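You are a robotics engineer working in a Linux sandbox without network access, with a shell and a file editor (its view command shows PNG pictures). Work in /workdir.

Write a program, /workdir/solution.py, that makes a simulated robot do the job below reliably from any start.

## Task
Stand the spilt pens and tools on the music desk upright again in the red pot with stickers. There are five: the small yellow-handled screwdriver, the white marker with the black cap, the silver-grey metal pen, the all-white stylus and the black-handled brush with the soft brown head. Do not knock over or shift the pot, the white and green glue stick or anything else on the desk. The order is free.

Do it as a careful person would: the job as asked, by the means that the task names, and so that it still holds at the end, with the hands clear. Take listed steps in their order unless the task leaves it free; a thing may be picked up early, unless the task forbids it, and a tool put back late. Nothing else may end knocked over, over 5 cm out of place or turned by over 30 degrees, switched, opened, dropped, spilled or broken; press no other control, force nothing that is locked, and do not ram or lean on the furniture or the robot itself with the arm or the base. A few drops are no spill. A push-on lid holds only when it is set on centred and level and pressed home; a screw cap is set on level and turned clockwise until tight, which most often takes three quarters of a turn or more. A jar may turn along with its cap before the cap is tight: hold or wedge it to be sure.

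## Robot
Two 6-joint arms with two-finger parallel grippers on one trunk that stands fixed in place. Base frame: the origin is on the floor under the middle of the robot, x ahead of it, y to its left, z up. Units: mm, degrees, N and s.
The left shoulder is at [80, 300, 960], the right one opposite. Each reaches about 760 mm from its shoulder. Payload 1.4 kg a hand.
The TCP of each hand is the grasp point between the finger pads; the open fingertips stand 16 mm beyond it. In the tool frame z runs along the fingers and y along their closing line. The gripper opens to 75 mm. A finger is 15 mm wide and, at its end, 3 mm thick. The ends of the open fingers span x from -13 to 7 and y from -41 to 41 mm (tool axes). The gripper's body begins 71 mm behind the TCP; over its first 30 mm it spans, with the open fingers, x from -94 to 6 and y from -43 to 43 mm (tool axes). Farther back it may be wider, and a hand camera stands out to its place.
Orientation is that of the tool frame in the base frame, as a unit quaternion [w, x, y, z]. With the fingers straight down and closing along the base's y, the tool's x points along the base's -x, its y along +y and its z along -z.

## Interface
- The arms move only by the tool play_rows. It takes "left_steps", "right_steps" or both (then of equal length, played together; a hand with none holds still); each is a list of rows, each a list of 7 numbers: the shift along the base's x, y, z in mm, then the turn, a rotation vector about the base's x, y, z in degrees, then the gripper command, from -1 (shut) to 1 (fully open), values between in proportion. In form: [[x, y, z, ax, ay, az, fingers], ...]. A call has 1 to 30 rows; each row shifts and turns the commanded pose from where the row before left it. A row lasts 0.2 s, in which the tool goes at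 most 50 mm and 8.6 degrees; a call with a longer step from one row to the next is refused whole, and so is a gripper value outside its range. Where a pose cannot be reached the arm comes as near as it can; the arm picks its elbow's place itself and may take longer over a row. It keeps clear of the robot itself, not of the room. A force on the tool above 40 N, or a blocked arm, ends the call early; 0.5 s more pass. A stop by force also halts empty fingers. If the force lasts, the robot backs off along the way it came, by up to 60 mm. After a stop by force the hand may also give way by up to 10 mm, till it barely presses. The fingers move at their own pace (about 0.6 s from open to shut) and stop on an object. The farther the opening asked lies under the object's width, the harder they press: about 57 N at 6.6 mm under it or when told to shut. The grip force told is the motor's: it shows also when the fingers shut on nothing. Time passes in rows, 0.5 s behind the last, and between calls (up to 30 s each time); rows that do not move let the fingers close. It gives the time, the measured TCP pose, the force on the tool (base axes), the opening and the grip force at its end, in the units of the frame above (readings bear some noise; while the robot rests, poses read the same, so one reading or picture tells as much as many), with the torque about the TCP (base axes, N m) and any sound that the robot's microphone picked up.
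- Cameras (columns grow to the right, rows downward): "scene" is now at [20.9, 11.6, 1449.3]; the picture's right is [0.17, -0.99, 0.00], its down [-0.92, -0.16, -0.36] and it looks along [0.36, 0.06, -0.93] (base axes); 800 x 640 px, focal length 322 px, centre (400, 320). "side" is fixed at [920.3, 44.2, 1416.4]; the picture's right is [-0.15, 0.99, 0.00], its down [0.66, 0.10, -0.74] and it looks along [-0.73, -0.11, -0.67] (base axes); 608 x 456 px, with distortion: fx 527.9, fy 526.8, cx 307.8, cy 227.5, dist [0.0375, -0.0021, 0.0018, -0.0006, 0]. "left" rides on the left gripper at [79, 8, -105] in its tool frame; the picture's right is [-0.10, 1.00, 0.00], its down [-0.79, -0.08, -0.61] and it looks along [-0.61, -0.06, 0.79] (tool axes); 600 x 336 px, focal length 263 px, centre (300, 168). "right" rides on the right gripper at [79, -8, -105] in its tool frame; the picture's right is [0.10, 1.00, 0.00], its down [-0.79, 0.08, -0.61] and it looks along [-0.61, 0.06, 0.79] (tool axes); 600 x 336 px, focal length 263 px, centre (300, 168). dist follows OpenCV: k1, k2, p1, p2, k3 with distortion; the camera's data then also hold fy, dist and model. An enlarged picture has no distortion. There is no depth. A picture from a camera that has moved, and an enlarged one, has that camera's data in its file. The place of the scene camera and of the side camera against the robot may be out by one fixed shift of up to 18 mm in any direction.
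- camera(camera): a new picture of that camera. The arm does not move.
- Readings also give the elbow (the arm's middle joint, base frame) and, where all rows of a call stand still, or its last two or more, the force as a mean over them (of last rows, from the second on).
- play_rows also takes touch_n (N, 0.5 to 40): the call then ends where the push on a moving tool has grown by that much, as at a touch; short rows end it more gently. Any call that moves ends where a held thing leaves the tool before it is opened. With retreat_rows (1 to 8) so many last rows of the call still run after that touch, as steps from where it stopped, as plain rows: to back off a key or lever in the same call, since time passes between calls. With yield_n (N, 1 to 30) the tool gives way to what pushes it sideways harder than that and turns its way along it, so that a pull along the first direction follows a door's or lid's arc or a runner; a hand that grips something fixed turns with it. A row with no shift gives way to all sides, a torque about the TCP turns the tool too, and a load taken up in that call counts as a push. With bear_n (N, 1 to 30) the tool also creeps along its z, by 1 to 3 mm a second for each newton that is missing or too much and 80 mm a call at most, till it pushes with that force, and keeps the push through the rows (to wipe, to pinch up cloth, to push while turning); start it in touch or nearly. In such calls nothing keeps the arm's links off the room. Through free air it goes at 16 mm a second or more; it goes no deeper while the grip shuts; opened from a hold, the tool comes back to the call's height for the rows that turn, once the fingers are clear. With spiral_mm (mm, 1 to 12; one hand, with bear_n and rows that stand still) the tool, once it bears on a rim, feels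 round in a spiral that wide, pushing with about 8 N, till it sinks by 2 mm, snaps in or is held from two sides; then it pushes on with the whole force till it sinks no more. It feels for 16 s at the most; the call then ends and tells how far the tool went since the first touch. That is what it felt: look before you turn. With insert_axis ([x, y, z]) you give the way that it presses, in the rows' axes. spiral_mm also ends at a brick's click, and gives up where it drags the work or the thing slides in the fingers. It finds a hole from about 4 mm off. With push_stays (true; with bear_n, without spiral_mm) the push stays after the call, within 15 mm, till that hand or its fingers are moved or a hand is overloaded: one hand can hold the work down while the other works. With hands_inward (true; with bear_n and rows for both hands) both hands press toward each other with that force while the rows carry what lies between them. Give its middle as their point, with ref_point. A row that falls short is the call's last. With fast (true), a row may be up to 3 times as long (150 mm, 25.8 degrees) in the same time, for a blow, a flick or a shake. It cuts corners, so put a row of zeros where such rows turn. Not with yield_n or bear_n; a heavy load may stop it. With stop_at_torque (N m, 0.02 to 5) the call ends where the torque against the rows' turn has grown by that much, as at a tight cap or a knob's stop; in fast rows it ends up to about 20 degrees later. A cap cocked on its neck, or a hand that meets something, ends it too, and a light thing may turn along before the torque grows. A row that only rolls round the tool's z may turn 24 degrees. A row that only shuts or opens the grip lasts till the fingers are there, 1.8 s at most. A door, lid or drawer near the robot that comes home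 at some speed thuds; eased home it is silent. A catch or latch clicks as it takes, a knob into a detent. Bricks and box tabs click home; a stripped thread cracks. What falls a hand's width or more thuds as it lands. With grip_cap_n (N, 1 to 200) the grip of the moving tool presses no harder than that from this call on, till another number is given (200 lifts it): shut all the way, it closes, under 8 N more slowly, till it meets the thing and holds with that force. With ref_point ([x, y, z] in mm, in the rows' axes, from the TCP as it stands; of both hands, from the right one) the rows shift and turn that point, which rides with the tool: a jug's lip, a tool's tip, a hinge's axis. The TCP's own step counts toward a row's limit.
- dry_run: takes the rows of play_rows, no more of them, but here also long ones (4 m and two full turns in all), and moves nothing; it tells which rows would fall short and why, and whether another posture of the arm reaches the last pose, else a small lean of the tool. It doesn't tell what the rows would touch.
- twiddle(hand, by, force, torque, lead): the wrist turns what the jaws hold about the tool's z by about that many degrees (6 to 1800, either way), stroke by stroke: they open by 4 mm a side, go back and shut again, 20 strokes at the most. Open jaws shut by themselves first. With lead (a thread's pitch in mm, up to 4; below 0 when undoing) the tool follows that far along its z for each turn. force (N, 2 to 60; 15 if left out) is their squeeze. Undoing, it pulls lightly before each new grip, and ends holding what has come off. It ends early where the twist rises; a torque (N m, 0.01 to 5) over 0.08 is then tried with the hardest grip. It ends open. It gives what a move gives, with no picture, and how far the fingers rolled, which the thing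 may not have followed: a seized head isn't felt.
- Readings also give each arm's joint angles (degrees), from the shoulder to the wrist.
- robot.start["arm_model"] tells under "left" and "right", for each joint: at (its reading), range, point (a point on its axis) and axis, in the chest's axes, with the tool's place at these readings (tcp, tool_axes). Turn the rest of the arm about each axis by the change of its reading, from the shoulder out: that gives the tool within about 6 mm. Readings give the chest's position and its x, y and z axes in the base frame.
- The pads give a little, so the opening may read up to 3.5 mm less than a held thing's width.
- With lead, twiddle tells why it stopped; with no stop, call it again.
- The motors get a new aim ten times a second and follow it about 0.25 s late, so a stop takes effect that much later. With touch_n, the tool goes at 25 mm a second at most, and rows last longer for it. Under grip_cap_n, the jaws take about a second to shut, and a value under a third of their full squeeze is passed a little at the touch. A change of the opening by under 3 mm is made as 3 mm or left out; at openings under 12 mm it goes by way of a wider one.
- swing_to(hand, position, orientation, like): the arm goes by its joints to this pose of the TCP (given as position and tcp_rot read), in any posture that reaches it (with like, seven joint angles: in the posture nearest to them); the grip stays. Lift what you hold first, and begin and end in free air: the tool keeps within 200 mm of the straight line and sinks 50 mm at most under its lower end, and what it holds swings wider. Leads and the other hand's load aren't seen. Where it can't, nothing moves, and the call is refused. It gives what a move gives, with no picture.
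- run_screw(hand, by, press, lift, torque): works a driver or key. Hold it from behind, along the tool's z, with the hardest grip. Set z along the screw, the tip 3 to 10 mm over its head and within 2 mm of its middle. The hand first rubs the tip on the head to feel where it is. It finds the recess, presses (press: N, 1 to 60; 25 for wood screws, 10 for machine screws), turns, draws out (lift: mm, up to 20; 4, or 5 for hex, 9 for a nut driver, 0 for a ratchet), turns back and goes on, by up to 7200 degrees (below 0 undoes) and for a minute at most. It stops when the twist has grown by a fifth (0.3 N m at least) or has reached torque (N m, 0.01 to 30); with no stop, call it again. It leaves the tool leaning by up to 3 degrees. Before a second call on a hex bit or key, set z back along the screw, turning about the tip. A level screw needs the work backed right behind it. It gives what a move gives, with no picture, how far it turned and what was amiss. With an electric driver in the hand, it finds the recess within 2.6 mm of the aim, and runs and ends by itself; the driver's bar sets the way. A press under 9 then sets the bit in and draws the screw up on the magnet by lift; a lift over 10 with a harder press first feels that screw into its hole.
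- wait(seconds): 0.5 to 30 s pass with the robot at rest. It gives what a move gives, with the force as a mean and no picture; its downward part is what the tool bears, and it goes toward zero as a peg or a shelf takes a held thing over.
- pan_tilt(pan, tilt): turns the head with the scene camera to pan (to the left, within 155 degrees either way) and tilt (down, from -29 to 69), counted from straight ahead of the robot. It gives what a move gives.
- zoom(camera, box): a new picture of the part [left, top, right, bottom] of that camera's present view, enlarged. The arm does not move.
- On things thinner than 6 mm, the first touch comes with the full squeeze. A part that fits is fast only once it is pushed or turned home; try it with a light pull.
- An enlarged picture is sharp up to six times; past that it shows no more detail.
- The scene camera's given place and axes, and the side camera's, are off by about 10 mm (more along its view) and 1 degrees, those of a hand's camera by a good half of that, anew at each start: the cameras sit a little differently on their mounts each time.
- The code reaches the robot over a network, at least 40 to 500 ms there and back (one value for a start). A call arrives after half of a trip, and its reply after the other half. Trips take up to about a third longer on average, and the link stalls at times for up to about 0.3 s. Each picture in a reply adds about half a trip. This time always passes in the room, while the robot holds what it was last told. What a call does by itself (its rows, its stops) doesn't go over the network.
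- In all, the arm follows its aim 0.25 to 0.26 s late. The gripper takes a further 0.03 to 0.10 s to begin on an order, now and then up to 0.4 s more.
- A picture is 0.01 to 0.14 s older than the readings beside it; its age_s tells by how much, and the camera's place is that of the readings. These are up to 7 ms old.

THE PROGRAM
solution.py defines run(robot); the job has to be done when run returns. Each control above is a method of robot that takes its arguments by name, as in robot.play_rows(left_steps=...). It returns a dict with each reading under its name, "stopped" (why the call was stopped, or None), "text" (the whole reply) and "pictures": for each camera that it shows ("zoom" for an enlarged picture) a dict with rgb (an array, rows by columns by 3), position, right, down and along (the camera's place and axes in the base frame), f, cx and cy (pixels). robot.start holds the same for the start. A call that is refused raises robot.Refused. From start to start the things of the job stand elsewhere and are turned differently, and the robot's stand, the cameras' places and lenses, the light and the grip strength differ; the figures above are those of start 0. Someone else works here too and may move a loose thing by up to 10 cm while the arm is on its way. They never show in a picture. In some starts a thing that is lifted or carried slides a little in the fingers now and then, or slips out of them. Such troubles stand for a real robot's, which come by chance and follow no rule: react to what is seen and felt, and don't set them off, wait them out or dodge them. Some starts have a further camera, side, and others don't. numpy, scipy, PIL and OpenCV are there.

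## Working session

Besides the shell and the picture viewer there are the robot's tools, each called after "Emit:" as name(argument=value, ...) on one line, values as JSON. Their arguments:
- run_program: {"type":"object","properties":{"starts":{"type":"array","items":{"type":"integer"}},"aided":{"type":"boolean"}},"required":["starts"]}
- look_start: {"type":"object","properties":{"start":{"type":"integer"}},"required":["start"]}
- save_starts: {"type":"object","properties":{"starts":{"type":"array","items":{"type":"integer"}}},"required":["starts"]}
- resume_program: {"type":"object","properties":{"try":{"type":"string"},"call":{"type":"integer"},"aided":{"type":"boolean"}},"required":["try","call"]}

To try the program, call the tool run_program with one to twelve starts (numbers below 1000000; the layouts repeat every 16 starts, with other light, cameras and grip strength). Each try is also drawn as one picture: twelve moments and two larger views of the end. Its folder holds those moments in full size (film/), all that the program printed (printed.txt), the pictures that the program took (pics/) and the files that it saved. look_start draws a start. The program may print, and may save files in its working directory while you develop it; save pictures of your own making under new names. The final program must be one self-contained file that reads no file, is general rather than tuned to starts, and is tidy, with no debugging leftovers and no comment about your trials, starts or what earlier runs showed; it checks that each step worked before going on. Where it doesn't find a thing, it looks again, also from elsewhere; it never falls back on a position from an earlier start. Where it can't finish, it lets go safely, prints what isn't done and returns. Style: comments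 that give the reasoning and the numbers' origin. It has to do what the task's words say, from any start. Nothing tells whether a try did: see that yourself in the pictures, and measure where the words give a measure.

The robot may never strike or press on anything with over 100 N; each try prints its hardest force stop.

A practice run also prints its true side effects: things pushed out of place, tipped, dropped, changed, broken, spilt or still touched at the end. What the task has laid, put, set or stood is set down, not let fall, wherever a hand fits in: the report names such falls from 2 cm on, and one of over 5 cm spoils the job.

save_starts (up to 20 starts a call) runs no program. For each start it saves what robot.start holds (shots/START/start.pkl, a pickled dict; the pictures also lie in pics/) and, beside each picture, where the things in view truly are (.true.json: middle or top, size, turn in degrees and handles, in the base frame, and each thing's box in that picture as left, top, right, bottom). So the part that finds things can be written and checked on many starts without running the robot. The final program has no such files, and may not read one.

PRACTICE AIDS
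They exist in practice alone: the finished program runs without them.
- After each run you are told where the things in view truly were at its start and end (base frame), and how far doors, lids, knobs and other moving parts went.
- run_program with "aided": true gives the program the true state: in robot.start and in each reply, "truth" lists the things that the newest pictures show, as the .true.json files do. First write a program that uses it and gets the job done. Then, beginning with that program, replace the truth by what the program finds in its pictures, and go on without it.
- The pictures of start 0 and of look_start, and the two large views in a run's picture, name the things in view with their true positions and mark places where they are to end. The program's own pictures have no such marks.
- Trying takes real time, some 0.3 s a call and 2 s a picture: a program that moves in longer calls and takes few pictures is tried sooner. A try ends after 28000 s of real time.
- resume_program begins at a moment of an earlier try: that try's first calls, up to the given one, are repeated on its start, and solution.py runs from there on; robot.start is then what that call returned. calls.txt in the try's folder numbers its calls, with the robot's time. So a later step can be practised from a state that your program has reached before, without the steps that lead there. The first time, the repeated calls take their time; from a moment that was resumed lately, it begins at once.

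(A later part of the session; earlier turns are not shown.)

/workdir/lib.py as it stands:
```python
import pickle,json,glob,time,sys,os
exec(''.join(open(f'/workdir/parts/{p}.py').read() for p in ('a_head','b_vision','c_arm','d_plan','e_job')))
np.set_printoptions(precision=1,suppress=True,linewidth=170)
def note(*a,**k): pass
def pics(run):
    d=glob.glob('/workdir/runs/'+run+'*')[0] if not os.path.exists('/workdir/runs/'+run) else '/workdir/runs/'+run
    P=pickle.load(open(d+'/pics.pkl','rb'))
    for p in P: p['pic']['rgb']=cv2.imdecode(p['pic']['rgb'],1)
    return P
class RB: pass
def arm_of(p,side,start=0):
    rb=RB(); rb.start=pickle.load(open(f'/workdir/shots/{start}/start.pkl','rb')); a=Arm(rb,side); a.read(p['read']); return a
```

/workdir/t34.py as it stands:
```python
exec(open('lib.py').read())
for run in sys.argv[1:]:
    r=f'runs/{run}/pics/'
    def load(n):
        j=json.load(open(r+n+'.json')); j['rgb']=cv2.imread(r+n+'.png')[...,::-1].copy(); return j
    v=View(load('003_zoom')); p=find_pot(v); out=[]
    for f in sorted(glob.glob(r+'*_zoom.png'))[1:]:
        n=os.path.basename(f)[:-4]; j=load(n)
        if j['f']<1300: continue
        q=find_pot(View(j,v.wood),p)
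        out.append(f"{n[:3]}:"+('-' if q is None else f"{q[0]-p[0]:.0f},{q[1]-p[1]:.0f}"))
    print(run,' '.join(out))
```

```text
truly, at the start (base frame, mm): make-up brush middle [477.0, 61.0, 766.0], turned 172.0 degrees; pen pot middle [460.0, -94.0, 805.0], turned -56.0 degrees; small screwdriver middle [295.0, -90.0, 756.0], turned -90.0 degrees; fine marker middle [320.0, 110.0, 756.0], turned -90.0 degrees; steel pen middle [297.0, 85.0, 755.0], turned -90.0 degrees; stylus middle [293.0, 33.0, 754.0], turned -90.0 degrees; mouse main button middle [394.0, 285.0, 776.0], slid to -0.0 (shut 0.0, open 1.0); keypad minus key middle [402.0, 324.0, 777.0], slid to -0.0 (shut 0.0, open 4.0); mouse wheel middle [398.0, 269.0, 776.0], turned to -0.0 degrees (shut 0.0, open 360.0); keypad plus key middle [373.0, 324.0, 777.0], slid to -0.0 (shut 0.0, open 4.0); keypad star key middle [402.0, 343.0, 777.0], slid to -0.0 (shut 0.0, open 4.0); keypad nine key middle [383.0, 343.0, 777.0], slid to -0.0 (shut 0.0, open 4.0); mouse menu button middle [402.0, 253.0, 776.0], slid to -0.0 (shut 0.0, open 1.0); keypad six key middle [364.0, 343.0, 777.0], slid to -0.0 (shut 0.0, open 4.0); keypad slash key middle [402.0, 361.0, 777.0], slid to -0.0 (shut 0.0, open 4.0); keypad eight key middle [383.0, 362.0, 777.0], slid to -0.0 (shut 0.0, open 4.0)
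truly, at the end (base frame, mm): make-up brush middle [471.0, -95.0, 837.0], turned 3.0 degrees; pen pot middle [475.0, -95.0, 805.0], turned -60.0 degrees; small screwdriver middle [478.0, -98.0, 811.0], turned 40.0 degrees; fine marker middle [479.0, -87.0, 819.0], turned 68.0 degrees; steel pen middle [490.0, -114.0, 824.0], turned -52.0 degrees; stylus middle [486.0, -80.0, 814.0], turned -65.0 degrees; mouse main button middle [394.0, 285.0, 776.0], slid to -0.0 (shut 0.0, open 1.0); keypad minus key middle [402.0, 324.0, 777.0], slid to -0.0 (shut 0.0, open 4.0); mouse wheel middle [398.0, 269.0, 776.0], turned to -0.0 degrees (shut 0.0, open 360.0); keypad plus key middle [373.0, 324.0, 777.0], slid to -0.0 (shut 0.0, open 4.0); keypad star key middle [402.0, 343.0, 777.0], slid to -0.0 (shut 0.0, open 4.0); keypad nine key middle [383.0, 343.0, 777.0], slid to -0.0 (shut 0.0, open 4.0); mouse menu button middle [402.0, 253.0, 776.0], slid to -0.0 (shut 0.0, open 1.0); keypad six key middle [364.0, 343.0, 777.0], slid to -0.0 (shut 0.0, open 4.0); keypad slash key middle [402.0, 361.0, 777.0], slid to -0.0 (shut 0.0, open 4.0); keypad eight key middle [383.0, 362.0, 777.0], slid to -0.0 (shut 0.0, open 4.0)
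truly, parts that move: mouse main button slides from 0 (shut) to 1 (open) mm: -0 at the start, -0 to -0 on the way, -0 at the end; keypad minus key slides from 0 (shut) to 4 (open) mm: -0 at the start, -0 to -0 on the way, -0 at the end; mouse wheel turns from 0 (shut) to 360 (open) degrees: -0 at the start, -0 to -0 on the way, -0 at the end; keypad plus key slides from 0 (shut) to 4 (open) mm: -0 at the start, -0 to -0 on the way, -0 at the end; keypad star key slides from 0 (shut) to 4 (open) mm: -0 at the start, -0 to -0 on the way, -0 at the end; keypad nine key slides from 0 (shut) to 4 (open) mm: -0 at the start, -0 to -0 on the way, -0 at the end; mouse menu button slides from 0 (shut) to 1 (open) mm: -0 at the start, -0 to -0 on the way, -0 at the end; keypad six key slides from 0 (shut) to 4 (open) mm: -0 at the start, -0 to -0 on the way, -0 at the end
screwdriver: it is not where it was
All five stand in the pot.

start 235: the program ran to its end; ended at 443 s after 278 calls; force stops 0; side effects: none; picture: runs/029_start235/film.png
truly, at the start (base frame, mm): make-up brush middle [531.0, 126.0, 766.0], turned 3.0 degrees; pen pot middle [496.0, -1.0, 805.0], turned -141.0 degrees; small screwdriver middle [295.0, -40.0, 756.0], turned -90.0 degrees; fine marker middle [320.0, 160.0, 756.0], turned -90.0 degrees; steel pen middle [297.0, 135.0, 755.0], turned -90.0 degrees; stylus middle [293.0, 83.0, 754.0], turned -90.0 degrees; mouse menu button middle [402.0, 303.0, 776.0], slid to -0.0 (shut 0.0, open 1.0); mouse wheel middle [398.0, 319.0, 776.0], turned to -0.0 degrees (shut 0.0, open 360.0); mouse main button middle [394.0, 335.0, 776.0], slid to -0.0 (shut 0.0, open 1.0); computer mouse middle [367.0, 311.0, 772.0], turned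 -76.0 degrees; keypad minus key middle [402.0, 374.0, 777.0], slid to -0.0 (shut 0.0, open 4.0); keypad plus key middle [373.0, 374.0, 777.0], slid to -0.0 (shut 0.0, open 4.0); keypad star key middle [402.0, 393.0, 777.0], slid to -0.0 (shut 0.0, open 4.0); keypad nine key middle [383.0, 393.0, 777.0], slid to -0.0 (shut 0.0, open 4.0); keypad enter key middle [335.0, 374.0, 777.0], slid to -0.0 (shut 0.0, open 4.0); keypad six key middle [364.0, 393.0, 777.0], slid to -0.0 (shut 0.0, open 4.0)
truly, at the end (base frame, mm): make-up brush middle [494.0, -10.0, 837.0], turned -1.0 degrees; pen pot middle [496.0, -1.0, 805.0], turned -141.0 degrees; small screwdriver middle [498.0, 2.0, 810.0], turned -37.0 degrees; fine marker middle [513.0, 10.0, 820.0], turned -140.0 degrees; steel pen middle [506.0, -17.0, 821.0], turned -97.0 degrees; stylus middle [502.0, 16.0, 815.0], turned 5.0 degrees; mouse menu button middle [402.0, 303.0, 776.0], slid to -0.0 (shut 0.0, open 1.0); mouse wheel middle [398.0, 319.0, 776.0], turned to -0.0 degrees (shut 0.0, open 360.0); mouse main button middle [394.0, 335.0, 776.0], slid to -0.0 (shut 0.0, open 1.0); computer mouse middle [367.0, 311.0, 772.0], turned -76.0 degrees; keypad minus key middle [402.0, 374.0, 777.0], slid to -0.0 (shut 0.0, open 4.0); keypad plus key middle [373.0, 374.0, 777.0], slid to -0.0 (shut 0.0, open 4.0); keypad star key middle [402.0, 393.0, 777.0], slid to -0.0 (shut 0.0, open 4.0); keypad nine key middle [383.0, 393.0, 777.0], slid to -0.0 (shut 0.0, open 4.0); keypad enter key middle [335.0, 374.0, 777.0], slid to -0.0 (shut 0.0, open 4.0); keypad six key middle [364.0, 393.0, 777.0], slid to -0.0 (shut 0.0, open 4.0)
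truly, parts that move: mouse menu button slides from 0 (shut) to 1 (open) mm: -0 at the start, -0 to -0 on the way, -0 at the end; mouse wheel turns from 0 (shut) to 360 (open) degrees: -0 at the start, -0 to -0 on the way, -0 at the end; mouse main button slides from 0 (shut) to 1 (open) mm: -0 at the start, -0 to -0 on the way, -0 at the end; keypad minus key slides from 0 (shut) to 4 (open) mm: -0 at the start, -0 to -0 on the way, -0 at the end; keypad plus key slides from 0 (shut) to 4 (open) mm: -0 at the start, -0 to -0 on the way, -0 at the end; keypad star key slides from 0 (shut) to 4 (open) mm: -0 at the start, -0 to -0 on the way, -0 at the end; keypad nine key slides from 0 (shut) to 4 (open) mm: -0 at the start, -0 to -0 on the way, -0 at the end; keypad enter key slides from 0 (shut) to 4 (open) mm: -0 at the start, -0 to -0 on the way, -0 at the end
stylus: it is no longer where it was
All five stand in the pot.
```

```bash
cd /workdir && sed -i 's/q=find_pot(View(j,v.wood),p)/q=find_pot(View(j,v.wood),None if "227" in run else p)/' t34.py && python3 t34.py 029_start227 029_start234 029_start232; for s in 227 234 232; do ls runs/029_start$s/pics/*.png | sed 's/.*\///; s/.png//; s/_zoom/z/; s/_left/L/; s/_right/R/' | tr '\n' ' '; echo; done
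```

```text
029_start227 004:-0,-0 013:54,-7 022:54,-7 057:54,-7 077:54,-7 079:54,-7 106:54,-7 125:57,-6 127:57,-6 151:54,-7 175:55,-6 177:54,-7 203:54,-7 222:54,-7 224:57,-7 249:54,-7 276:54,-7 297:54,-7 299:54,-7 301:54,-7 341:54,-7
029_start234 004:-0,1 013:-0,1 022:-0,1 034:-0,1 069:-0,1 090:2,1 092:2,1 120:2,1 140:1,1 142:1,1 167:2,1 185:1,1 187:1,1 212:8,-2 242:8,-2 259:8,-2 261:8,-2 287:7,-2 316:7,-2 338:7,-2 340:7,-2 364:15,-0
029_start232 004:-0,0 013:-0,0 021:-0,0 044:0,0 046:0,0 072:1,0 093:1,0 095:1,0 121:3,0 144:3,0 146:0,0 171:3,0 190:3,0 192:3,0 217:9,2 246:9,2 266:9,2 268:9,2 293:9,2
000L 000R 000_scene 000_side 002_scene 003z 004z 009R 012z 013z 018L 021z 022z 028L 031L 033L 040L 046L 056z 057z 062L 065L 067L 072L 077z 079z 094L 105z 106z 110R 114R 116R 120R 125z 127z 141R 150z 151z 155L 158L 160L 162L 165L 170L 175z 177z 192L 202z 203z 206R 210R 212R 217R 222z 224z 239R 248z 249z 253R 256R 258R 262R 267R 275z 276z 280L 283L 285L 287L 289L 292L 297z 299z 301z 313L 339z 341z 
000L 000R 000_scene 000_side 002_scene 003z 004z 009R 012z 013z 018L 021z 022z 027L 033z 034z 040L 043L 046L 050L 057L 068z 069z 075L 078L 080L 085L 090z 092z 107L 119z 120z 124R 127R 130R 135R 140z 142z 156R 166z 167z 171R 174R 176R 181R 185z 187z 201R 211z 212z 216L 219L 221L 227L 231L 241z 242z 245R 249R 251R 255R 259z 261z 276R 286z 287z 290L 293L 296L 301L 305L 315z 316z 319L 322L 324L 326L 328L 333L 338z 340z 353L 363z 364z 
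000L 000R 000_scene 000_side 002_scene 003z 004z 009R 012z 013z 018L 020z 021z 026R 029R 031R 038R 044z 046z 062R 071z 072z 077L 080L 082L 088L 093z 095z 110L 120z 121z 125L 128L 131L 133L 138L 144z 146z 161L 170z 171z 175L 178L 180L 185L 190z 192z 207L 216z 217z 221L 224L 226L 231L 235L 245z 246z 250L 253L 255L 257L 261L 266z 268z 282L 292z 293z 
```

```bash
cd /workdir && cmp solution.py final_v2.py && echo same && wc -l solution.py && ls && ls -d */ | head -50 && grep -n -i -E "truth|open\(|pickle|start [0-9]|trial|debug|imwrite" solution.py | head
```

```text
same
1584 solution.py
__pycache__
cases.pkl
e1.py
e2.py
e3.py
e4.py
e40.py
e41.py
e42.py
e43.py
e5.py
e6.py
e7.py
ed.py
final.py
final_v1.py
final_v2.py
fits.pkl
ins.sh
kin.py
lg.sh
lib.py
m_scene.png
mk.sh
mont.py
parts
parts_v1
pics
probe_rows.pkl
res.sh
runs
shots
solution.py
start0
t1.py
t10.py
t10e.py
t11.py
t12.py
t13.py
t14.py
t15.py
t16.py
t17.py
t18.py
t19.py
t2.py
t20.py
t21.py
t22.py
t23.py
t23a.txt
t23b.txt
t24.py
t25.py
t26.py
t27.py
t28.py
t29.py
t3.py
t30.py
t31.py
t32.pkl
t32.py
t33.py
t34.py
t35.py
t4.py
t5.py
t6.py
t7.py
t8.py
t9.py
v.png
v1.png
v2.png
__pycache__/
parts/
parts_v1/
pics/
runs/
shots/
start0/
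```

```bash
cd /workdir && cat res.sh; cat mont.py; ls runs 2>/dev/null | tail -30; ls tries 2>/dev/null | tail -30
```

```text
#!/bin/bash
for d in runs/$1_*; do echo "$(basename $d): $(grep -c choice $d/dev.txt) steps; $(tr '\n' ';' < $d/printed.txt | cut -c1-300)"; done
import sys,glob,cv2,numpy as np
# usage: mont.py rundir n1 n2 ... [-w width] [-c x0,y0,x1,y1 (crop for head views)]
a=sys.argv[1:]; W=600; crop=None; cols=2
if '-w' in a: i=a.index('-w'); W=int(a[i+1]); del a[i:i+2]
if '-n' in a: i=a.index('-n'); cols=int(a[i+1]); del a[i:i+2]
if '-c' in a: i=a.index('-c'); crop=[int(v) for v in a[i+1].split(',')]; del a[i:i+2]
ims=[]; d=None
for x in a:
    if '_' in x: d=glob.glob('runs/'+x+'*')[0] if not glob.glob('runs/'+x) else 'runs/'+x; continue
    for f in sorted(glob.glob(f'{d}/d{int(x):03d}_*.jpg') if x.isdigit() else glob.glob(f'{d}/d*_{x}.jpg')):
        im=cv2.imread(f)
        if crop and im.shape[0]>400: im=im[crop[1]:crop[3],crop[0]:crop[2]]
        im=cv2.resize(im,(W,round(im.shape[0]*W/im.shape[1])),interpolation=cv2.INTER_AREA if W<im.shape[1] else cv2.INTER_CUBIC)
        cv2.putText(im,d.split('start')[-1]+' '+f.split('/')[-1][1:-4],(3,14),0,0.45,(0,255,0),1); ims.append(im)
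rows=[]
for i in range(0,len(ims),cols):
    r=ims[i:i+cols]; h=max(m.shape[0] for m in r)
    r=[np.pad(m,((0,h-m.shape[0]),(0,0),(0,0))) for m in r]+[np.zeros((h,W,3),np.uint8)]*(cols-len(r))
    rows.append(np.hstack(r))
cv2.imwrite('v.png',np.vstack(rows))
026_start210
026_start211
027_start200
027_start209
027_start210
027_start211
028_start212
028_start213
028_start214
028_start215
028_start216
028_start217
028_start218
028_start219
028_start220
028_start221
028_start222
028_start223
029_start224
029_start225
029_start226
029_start227
029_start228
029_start229
029_start230
029_start231
029_start232
029_start233
029_start234
029_start235
```

```bash
cd /workdir && ls runs/029_start234 runs/029_start234/film; ls runs/029_start234/pics | wc -l; for d in runs/029_*; do echo "$d: $(tr '\n' ';' < $d/printed.txt | cut -c1-300)"; done
```

```text
runs/029_start234:
calls.txt
film
film.png
pics
printed.txt
solution.py

runs/029_start234/film:
00_0s.png
01_25s.png
02_55s.png
03_93s.png
04_124s.png
05_163s.png
06_220s.png
07_283s.png
08_352s.png
09_437s.png
10_542s.png
11_665s.png
168
runs/029_start224: All five stand in the pot.;
runs/029_start225: All five stand in the pot.;
runs/029_start226: All five stand in the pot.;
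runs/029_start227: All five stand in the pot.;
runs/029_start228: stylus: it is no longer where it was;All five stand in the pot.;
runs/029_start229: metal pen: it is no longer where it was;All five stand in the pot.;
runs/029_start230: All five stand in the pot.;
runs/029_start231: All five stand in the pot.;
runs/029_start232: All five stand in the pot.;
runs/029_start233: All five stand in the pot.;
runs/029_start234: screwdriver: it is not where it was;All five stand in the pot.;
runs/029_start235: stylus: it is no longer where it was;All five stand in the pot.;
```

```bash
cd /workdir && sed -n 1,420p solution.py
```

```text
"""Stand five spilt pens and tools upright in the red pot.

The head camera maps the desk, and each hand's camera tells how far that map is
out for its arm.  For each thing a planner picks an arm and a grip at the upper
end that can be reached and is clear of everything, both on the desk and over
the pot; a thing that has no such grip is first laid down where it has one.  The
hand's camera steers the fingers onto the thing, the head camera steers its lower
end over the pot, the hand's camera measures the rim, and the fingers open just
over the pot's floor.  The desk is mapped anew after each step, so that whatever
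has slipped or been moved is found again.

Units are mm, degrees and N, in the base frame unless "tool" is said.
"""
from copy import copy
from dataclasses import dataclass, replace
from itertools import product

import cv2
import numpy as np
from scipy.spatial.transform import Rotation

UP = np.array([0.0, 0.0, 1.0])

# Sizes of the desk and the things, measured in enlarged top views.
DESK_Z = 750.0
POT_RIM_Z = DESK_Z + 110.0
POT_FLOOR_Z = DESK_Z + 4.0
POT_RADIUS = 44.0           # outside, at the rim; the wall is 4 mm thick
POT_FOOT_RADIUS = 40.0
GLUE_RADIUS = 10.0
GLUE_HEIGHT = 86.0


@dataclass(frozen=True)
class Kind:
    """A thing as a row of round parts, from the end that goes down to the top."""
    name: str
    parts: tuple            # (from, to, diameter, colour) each
    grip: float             # where it is held for the pot, from its lower end
    axis_z: float           # height of its axis over the desk as it lies
    either_way: bool        # whether it may stand on either end

    @property
    def length(self):
        return self.parts[-1][1]

    def diameter(self, at):
        return next((d for _, to, d, _ in self.parts if at <= to), self.parts[-1][2])

    def reversed(self):
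        parts = tuple((self.length - b, self.length - a, d, c) for a, b, d, c in self.parts[::-1])
        return replace(self, parts=parts)


# The pot is 106 mm deep inside, so a grip 115 mm or more from the lower end
# keeps the fingers over the rim.  The brush is held at its ferrule, head up,
# and the screwdriver by its handle, blade down.
KINDS = (
    Kind("screwdriver", ((0, 56, 3.5, "plain"), (56, 130, 11.5, "yellow")), 116, 6.0, False),
    Kind("marker", ((0, 47, 11.5, "dark"), (47, 140, 11, "white")), 123, 6.0, True),
    Kind("metal pen", ((0, 149, 9, "steel"),), 127, 5.0, True),
    Kind("stylus", ((0, 135, 9, "white"),), 119, 4.5, True),
    Kind("brush", ((0, 22, 8, "grey"), (22, 95, 12, "grey"), (95, 111, 14.5, "gold"), (111, 127, 19, "gold"),
                   (127, 145, 32, "dark"), (145, 173, 46, "dark")), 112, 12.0, False),
)


@dataclass(frozen=True)
class Thing:
    """A thing somewhere: its lower end, and the unit vector from there to its top."""
    kind: Kind
    foot: np.ndarray
    axis: np.ndarray

    def at(self, distance):
        return self.foot + np.multiply.outer(distance, self.axis)

    @property
    def middle(self):
        return self.at(self.kind.length / 2)

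    @property
    def bearing(self):
        return bearing_of(self.axis)

    def reversed(self):
        return Thing(self.kind.reversed(), self.at(self.kind.length), -self.axis)

    def shifted(self, by):
        return replace(self, foot=self.foot + by)

    def balls(self):
        """Centres and radii of balls that fill it."""
        along = np.linspace(3, self.kind.length - 3, 20)
        return self.at(along), np.array([self.kind.diameter(s) / 2 for s in along])


class Setback(Exception):
    """A step did not work out; the hand lets go safely and the desk is surveyed anew."""


def unit(v):
    return v / np.linalg.norm(v, axis=-1, keepdims=True)


def level(bearing):
    """Horizontal unit vectors, counted from straight ahead to the left."""
    a = np.radians(bearing)
    return np.stack([np.cos(a), np.sin(a), np.zeros_like(a)], axis=-1)


def bearing_of(v):
    return np.degrees(np.arctan2(v[..., 1], v[..., 0]))


def wrapped(angle):
    return (angle + 180.0) % 360.0 - 180.0


def turned(axis, angle):
    return Rotation.from_rotvec(np.radians(angle) * np.asarray(axis)).as_matrix()


def ramp(x, zero, one):
    return np.clip((x - zero) / (one - zero), 0.0, 1.0)


def grid(*axes):
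    """All combinations of the given values, one a row."""
    return np.stack(np.meshgrid(*axes, indexing="ij"), axis=-1).reshape(-1, len(axes)).astype(float)


# --------------------------------------------------------------------------
# Seeing
# --------------------------------------------------------------------------

# The part of the desk's plane that the arms can work in, as a top view.
CELL = 2.0
MAP_X = np.arange(130.0, 800.0, CELL)
MAP_Y = np.arange(-300.0, 330.0, CELL)
MAP_POINTS = grid(MAP_X, MAP_Y, [DESK_Z]).reshape(len(MAP_X), len(MAP_Y), 3)


class View:
    """A picture, its pinhole camera, and for each colour a map of how well each pixel fits it."""

    def __init__(self, picture, wood=None):
        self.rgb = cv2.GaussianBlur(picture["rgb"].astype(np.float32), (0, 0), 0.8)
        self.origin = np.array(picture["position"], float)
        self.axes = np.array([picture["right"], picture["down"], picture["along"]], float)
        self.focal = float(picture["f"])
        self.centre = np.array([picture["cx"], picture["cy"]]) - 0.5    # of pixel indices
        self.seen = np.ones(self.rgb.shape[:2], np.float32)             # 0 where the hand is in the way
        self.wood = self._wood_colour() if wood is None else wood
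        self.maps = self._colour_maps()

    def _wood_colour(self):
        """The desk is by far the largest dull yellow area in the work space."""
        colours = self.sample(self.rgb, MAP_POINTS[::2, ::2]).reshape(-1, 3) + 1.0
        green, blue = colours[:, 1] / colours[:, 0], colours[:, 2] / colours[:, 1]
        like = (green > 0.72) & (green < 1.12) & (blue > 0.33) & (blue < 0.78) & (colours[:, 1] > 50)
        if like.sum() < 30:
            raise Setback("the desk is not in view")
        return np.median(colours[like], axis=0)

    def _colour_maps(self):
        """Colours as ratios to the desk's, which cancels the light's strength and cast.

        On this scale colourless things have 0.4 to 0.5 more (log) blue than
        wood, the yellow handle 0.6 or more less, and the pot over 0.8 more red.
        """
        ratio = (self.rgb + 6.0) / (self.wood + 6.0).astype(np.float32)
        blue, red = np.log(ratio[..., 2] / ratio[..., 1]), np.log(ratio[..., 0] / ratio[..., 1])
        light = ratio[..., 1]
        wood = (ramp(blue, 0.33, 0.20) * ramp(blue, -0.42, -0.25) * ramp(abs(red), 0.32, 0.20)
                * ramp(light, 0.30, 0.42))
        # Brightness counts against the wood close by, so that shadows matter little.
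        light = light * (cv2.blur(wood, (45, 45)) + 0.02) / (cv2.blur(wood * light, (45, 45)) + 0.02)
        colourless = ramp(blue, 0.16, 0.30) * ramp(red, 0.45, 0.25)
        tone = cv2.blur(colourless * light, (21, 21)) / (cv2.blur(colourless, (21, 21)) + 0.001)   # without highlights
        maps = {
            "wood": wood,
            "other": 1.0 - wood,
            "plain": colourless,
            "white": colourless * ramp(light, 0.72, 0.95),
            "grey": colourless * (1.0 - 0.7 * ramp(light, 0.85, 1.10)),
            "steel": colourless * (1.0 - 0.7 * ramp(tone, 0.90, 1.20)),
            "dark": ramp(light, 0.80, 0.60) * ramp(blue, 0.05, 0.20) * ramp(red, 0.55, 0.40),
            "yellow": ramp(blue, -0.22, -0.45) * ramp(light, 0.2, 0.35),
            "gold": 1.0 - colourless,
            "red": ramp(red, 0.45, 0.70) * ramp(red + blue, 0.40, 0.65) * ramp(ratio[..., 0], 0.12, 0.2),
            "green": ramp(red, -0.35, -0.50) * ramp(blue, 0.7, 0.5) * ramp(light, 0.3, 0.45),
        }
        return {name: image.astype(np.float32) for name, image in maps.items()}

    def pixels(self, points):
        local = (np.asarray(points) - self.origin) @ self.axes.T
        return self.centre + self.focal * local[..., :2] / np.maximum(local[..., 2:], 1.0)

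    def sample(self, image, points):
        """The image's values where points (rows, columns, 3) show; 0 outside of it."""
        where = self.pixels(points).astype(np.float32)
        return np.concatenate([cv2.remap(image, where[i:i + 30000], None, cv2.INTER_LINEAR)
                               for i in range(0, len(where), 30000)])

    def outline(self, points, margin):
        """The mask of what a convex body with these corners covers, widened by some pixels."""
        mask = np.zeros(self.seen.shape, np.uint8)
        hull = cv2.convexHull(np.clip(self.pixels(points), -3000, 3000).round().astype(np.int32))
        cv2.fillConvexPoly(mask, hull, 1)
        cv2.polylines(mask, [hull], True, 1, 2 * max(1, round(margin)))
        return mask > 0

    def agreement(self, inner, outers, colours, against, weights, least_seen=0.5):
        """How well the picture bears out each of many guessed outlines, from 0 to 1.

        An outline is a row of probes.  A probe's inner point should show its
        colour, and none of its outer points the colour that it is set against.
        Hidden probes are left out, but a guess loses in proportion where less
        than the share least_seen of it shows.
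        """
        fits = np.prod([self.sample(self.seen, points) for points in (inner, *outers)], axis=0)
        seen = fits @ weights
        for colour in set(colours):
            fits[:, colours == colour] *= self.sample(self.maps[colour], inner[:, colours == colour])
        for colour, outer in product(set(against), outers):
            fits[:, against == colour] *= 1.0 - self.sample(self.maps[colour], outer[:, against == colour])
        return fits @ weights / np.maximum(seen, least_seen * weights.sum())


def best_fit(score, guess, spans, steps):
    """Search a grid round the guess for the highest score, then two finer ones round the best.

    Where the score has a flat top, its middle is taken; so what cannot be seen stays as it was guessed.
    """
    guess, spans, steps = (np.array(v, float) for v in (guess, spans, steps))
    for _ in range(3):
        offsets = steps * grid(*(np.arange(-n, n + 1) for n in np.round(spans / steps)))
        scores = np.concatenate([score(guess + offsets[i:i + 4000]) for i in range(0, len(offsets), 4000)])
        best = np.argmax(scores - 1e-4 * np.linalg.norm(offsets / steps, axis=1))
        weights = np.exp((scores - scores[best]) / 0.008) * (abs(offsets - offsets[best]) <= 4.5 * steps).all(axis=1)
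        guess, spans, steps = guess + weights @ offsets / weights.sum(), np.minimum(spans, steps), steps / 3
    return guess, scores[best]


def bar_pattern(kind, start=-np.inf, stop=np.inf, pitch=5.0, paint=None, end_weight=7.0):
    """The outline of a thing, or of its stretch from start to stop, as probes.

    Gives each probe's inner point and two outer points (along and across the
    axis), its colour, the colour it is set against and its weight.  With
    paint, all parts count as that colour.
    """
    probes = []
    for a, b, diameter, colour in kind.parts:
        count, colour = max(1, round((b - a) / pitch)), paint or colour
        # The flanks of steel mirror the wood, so it is probed near its axis.
        inner, outer = (0.12 if colour == "steel" or diameter < 5 else 0.27) * diameter, 0.62 * diameter + 2.0
        for n, side in product(range(count), (-1, 1)):
            s = a + (n + 0.5) * (b - a) / count
            # Half of the probes ask for bare wood beside it; the others ask only for
            # another colour, so that a thing which lies against another still counts.
            # Polished brass mirrors the wood, and is told only from the colourless parts next to it.
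            against = paint or ("plain" if colour == "gold" else "other" if (n % 2) * 2 - 1 == side else colour)
            probes.append(((s, side * inner), (s, -outer), (s, outer), colour, against, (b - a) / count))
    # The ends and the borders between colours fix where it lies along its axis.
    borders = [(0.0, -1, kind.parts[0][3]), (kind.length, 1, kind.parts[-1][3])]
    borders += [(lower[1], out, part[3]) for lower, upper in zip(kind.parts, kind.parts[1:])
                for out, part in ((1, lower), (-1, upper)) if lower[3] != upper[3] and part[2] > 5 and not paint]
    for (s, out, colour), step in product(borders, (2.5, 6.0)):
        probes.append(((s - out * step, 0), (s + out * step, 0), (s + out * step, 0), paint or colour,
                       paint or colour, end_weight))
    return tuple(np.array(column) for column in zip(*(p for p in probes if start <= p[0][0] <= stop)))


def bar_agreement(view, pattern, feet, axes, least_seen=0.5):
    """Scores for a round bar at each of the given places.  Its outline lies square to the sight line."""
    sideways = unit(np.cross(axes, feet - view.origin))
    inner, *outers = (feet[:, None] + spots[:, :1] * axes[:, None] + spots[:, 1:] * sideways[:, None]
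                      for spots in pattern[:3])
    return view.agreement(inner, outers, *pattern[3:], least_seen)


def fit_lying(view, guess, pattern, pivot, spans, steps):
    """Move a lying thing along and across its axis, and turn it about pivot, until it fits best."""
    def placed(params):
        axes = level(guess.bearing + params[:, 2])
        centres = guess.at(pivot + params[:, 0]) + params[:, 1:2] * np.cross(UP, guess.axis)
        return centres - pivot * axes, axes

    best, score = best_fit(lambda t: bar_agreement(view, pattern, *placed(t)), (0, 0, 0), spans, steps)
    feet, axes = placed(best[None])
    return Thing(guess.kind, feet[0], axes[0]), score


def credit(view, thing, pattern):
    """A match's score, less the share of its axis that shows bare wood; that tells a long pen from a short handle."""
    along = [s for a, b, diameter, colour in thing.kind.parts if diameter > 5 and colour != "gold"
             for s in np.arange(a + 4.0, b - 3.0, 3.0)]
    bare = view.sample(view.maps["wood"] * view.seen, thing.at(np.array([along]))).mean()
    return bar_agreement(view, pattern, thing.foot[None], thing.axis[None], 0.8)[0] - bare


def find_lying(view, kinds, enough=0.5, unlikely=()):
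    """The things that lie on the desk.  The best match goes first and claims its pixels.

    It takes better evidence to believe in those whose names are given as unlikely.
    """
    # Each thing has a part about 10 mm thick at two thirds or at a third of its length, so
    # only narrow spots amid the wood need be tried for that point.
    other = view.sample(view.maps["other"] * view.seen, MAP_POINTS + 6.0 * UP)
    wood = view.sample(view.maps["wood"], MAP_POINTS + 6.0 * UP)
    spots = MAP_POINTS[(cv2.blur(other, (3, 3)) > 0.6) & (cv2.blur(wood, (13, 13)) > 0.25)][::2]
    if len(spots) == 0:
        return []
    candidates = []
    for kind in kinds:
        pivot = kind.length * (1 / 3 if kind.name == "brush" else 2 / 3)
        coarse, fine = bar_pattern(kind, pitch=16.0), bar_pattern(kind)
        centres = spots + kind.axis_z * UP
        bearings = np.arange(0.0, 360.0, 5.0)
        scores = np.array([bar_agreement(view, coarse, centres - pivot * axis, np.tile(axis, (len(spots), 1)), 0.8)
                           for axis in level(bearings)])
        for _ in range(4):
            turn, spot = np.unravel_index(np.argmax(scores), scores.shape)
            if scores[turn, spot] < 0.6 * enough:
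                break
            axis = level(bearings[turn])
            guess = Thing(kind, centres[spot] - pivot * axis, axis)
            thing = fit_lying(view, guess, fine, pivot, (21, 3, 4), (3, 1, 1))[0]
            candidates.append((thing, credit(view, thing, fine) - 0.2 * (kind.name in unlikely)))
            offset = centres - centres[spot]
            same_line = (abs(offset @ np.cross(UP, axis)) < 9) & (abs(offset @ axis) < 110)
            scores[np.ix_(abs(wrapped(bearings - bearings[turn])) < 90, same_line)] = -1.0
    found = []
    for thing, score in sorted(candidates, key=lambda pair: -pair[1]):
        if score > enough and not any(o.kind.name == thing.kind.name or coincide(o, thing) for o in found):
            found.append(thing)
    return found


def find_shift(view, things, likely):
    """The shift that brings the most of some mapped things onto their pictures, or None.

    A camera that is turned a little sets each thing up to 12 mm off the common
    shift.  Pens look much alike, so the search also leans to a likely shift.
    """
    steps = np.arange(-66.0, 67.0, 3.0)
    shifts = grid(steps, steps, [0.0])
    leeway = cv2.getStructuringElement(cv2.MORPH_ELLIPSE, (9, 9))
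    support = -(np.linalg.norm(shifts - likely, axis=1) / 150.0) ** 2
    for thing in things:
        pattern = bar_pattern(thing.kind, pitch=8.0)
        fits = np.max([bar_agreement(view, pattern, thing.middle + shifts - axis * thing.kind.length / 2,
                                     np.tile(axis, (len(shifts), 1)), 0.9)
                       for axis in level(thing.bearing + np.arange(-6.0, 7.0, 3.0))], axis=0)
        fits = cv2.dilate(fits.reshape(len(steps), -1) ** 2, leeway)
        support += cv2.GaussianBlur(fits, (0, 0), 2.0).ravel()
    return shifts[np.argmax(support)] if support.max() > 0.25 else None


def coincide(one, other):
    """Whether two matches run along the same pixels for a good part of their length."""
    gaps = np.linalg.norm(one.balls()[0][:, None, :2] - other.balls()[0][None, :, :2], axis=-1)
    return np.mean(gaps.min(axis=1) < 7.0) > 0.3


def ring(radius, z, bearings):
    return radius * level(np.asarray(bearings, float)) + z * UP


def pot_corners(centre, filled):
    """Corners of a body round the pot and its stickers, and round the things that lean in it."""
    rings = [(POT_FOOT_RADIUS + 6, DESK_Z), (POT_RADIUS + 3, POT_RIM_Z)] + [(POT_RADIUS + 20, POT_RIM_Z + 55)] * filled
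    return centre + np.concatenate([ring(radius, z, np.arange(0, 360, 15)) for radius, z in rings])


def glue_corners(centre):
    around = np.arange(0, 360, 45)
    return centre + np.concatenate([ring(GLUE_RADIUS, z, around) for z in (DESK_Z, DESK_Z + GLUE_HEIGHT)])


def find_pot(view, near=None):
    """The pot's axis as (x, y, 0), from its red outline, or None.

    The outline is the far half of the rim, the two sides and the near half of
    the foot.  The rim counts double, since that is where things go in.
    """
    def score(params):
        centres = np.pad(params, ((0, 0), (0, 1)))
        away = bearing_of(centres.mean(axis=0) - view.origin)

        def outline(margin):
            return np.concatenate(
                [ring(POT_RADIUS + margin, POT_RIM_Z, away + np.linspace(-90, 90, 36)),
                 ring(POT_FOOT_RADIUS + margin, DESK_Z + 2, away + np.linspace(110, 250, 8))]
                + [ring(POT_RADIUS - 1 + margin, z, [away - 90, away + 90]) for z in np.arange(775, 850, 15)])

        inner, outer = (np.concatenate([outline(2.0 * sign), outline(6.0 * sign)]) for sign in (-1, 1))
        red = np.array(["red"] * len(inner))
        return view.agreement(centres[:, None] + inner, [centres[:, None] + outer], red, red, np.ones(len(red)))

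    if near is None:
        red = view.sample(view.maps["red"], MAP_POINTS + (POT_RIM_Z - DESK_Z) * UP)
        filled = cv2.blur(red, (35, 35))
        near = MAP_POINTS[np.unravel_index(np.argmax(filled), filled.shape)]
        spans = (84, 40)    # the pot's near wall fills the top view as well as its mouth does
    else:
        spans = (16, 16)
    best, fit = best_fit(score, near[:2], spans, (4, 4))
    best, fit = best_fit(score, best, (3, 3), (1, 1))
    return np.append(best, 0.0) if fit > 0.4 else None


def find_rim(view, guess, tip, sight):
    """The middle of the pot's rim and the pot's axes, seen by a hand's camera from close beside it; or None.

    The outline is the two sides, and the rim's near arc from below or its far
    arc from above.  Its width gives the distance and its bend the height.  The
    guess comes from the head, which has placed the held thing's tip in the pot
    to some 7 mm across its line of sight, but only to 25 mm along it.
```

```bash
cd /workdir && python3 - <<'E'
import glob,cv2,numpy as np
ims=[]
for d in sorted(glob.glob('runs/029_*')):
    f=sorted(glob.glob(d+'/film/*.png'))[-1]
    im=cv2.imread(f); 
    if not ims: print(im.shape)
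    im=cv2.resize(im,(480,round(im.shape[0]*480/im.shape[1])),interpolation=cv2.INTER_AREA)
    cv2.putText(im,d[-3:],(4,18),0,0.6,(0,255,0),2); ims.append(im)
cv2.imwrite('v.png',np.vstack([np.hstack(ims[i:i+4]) for i in range(0,12,4)]))
E
```

```text
(400, 640, 3)
```

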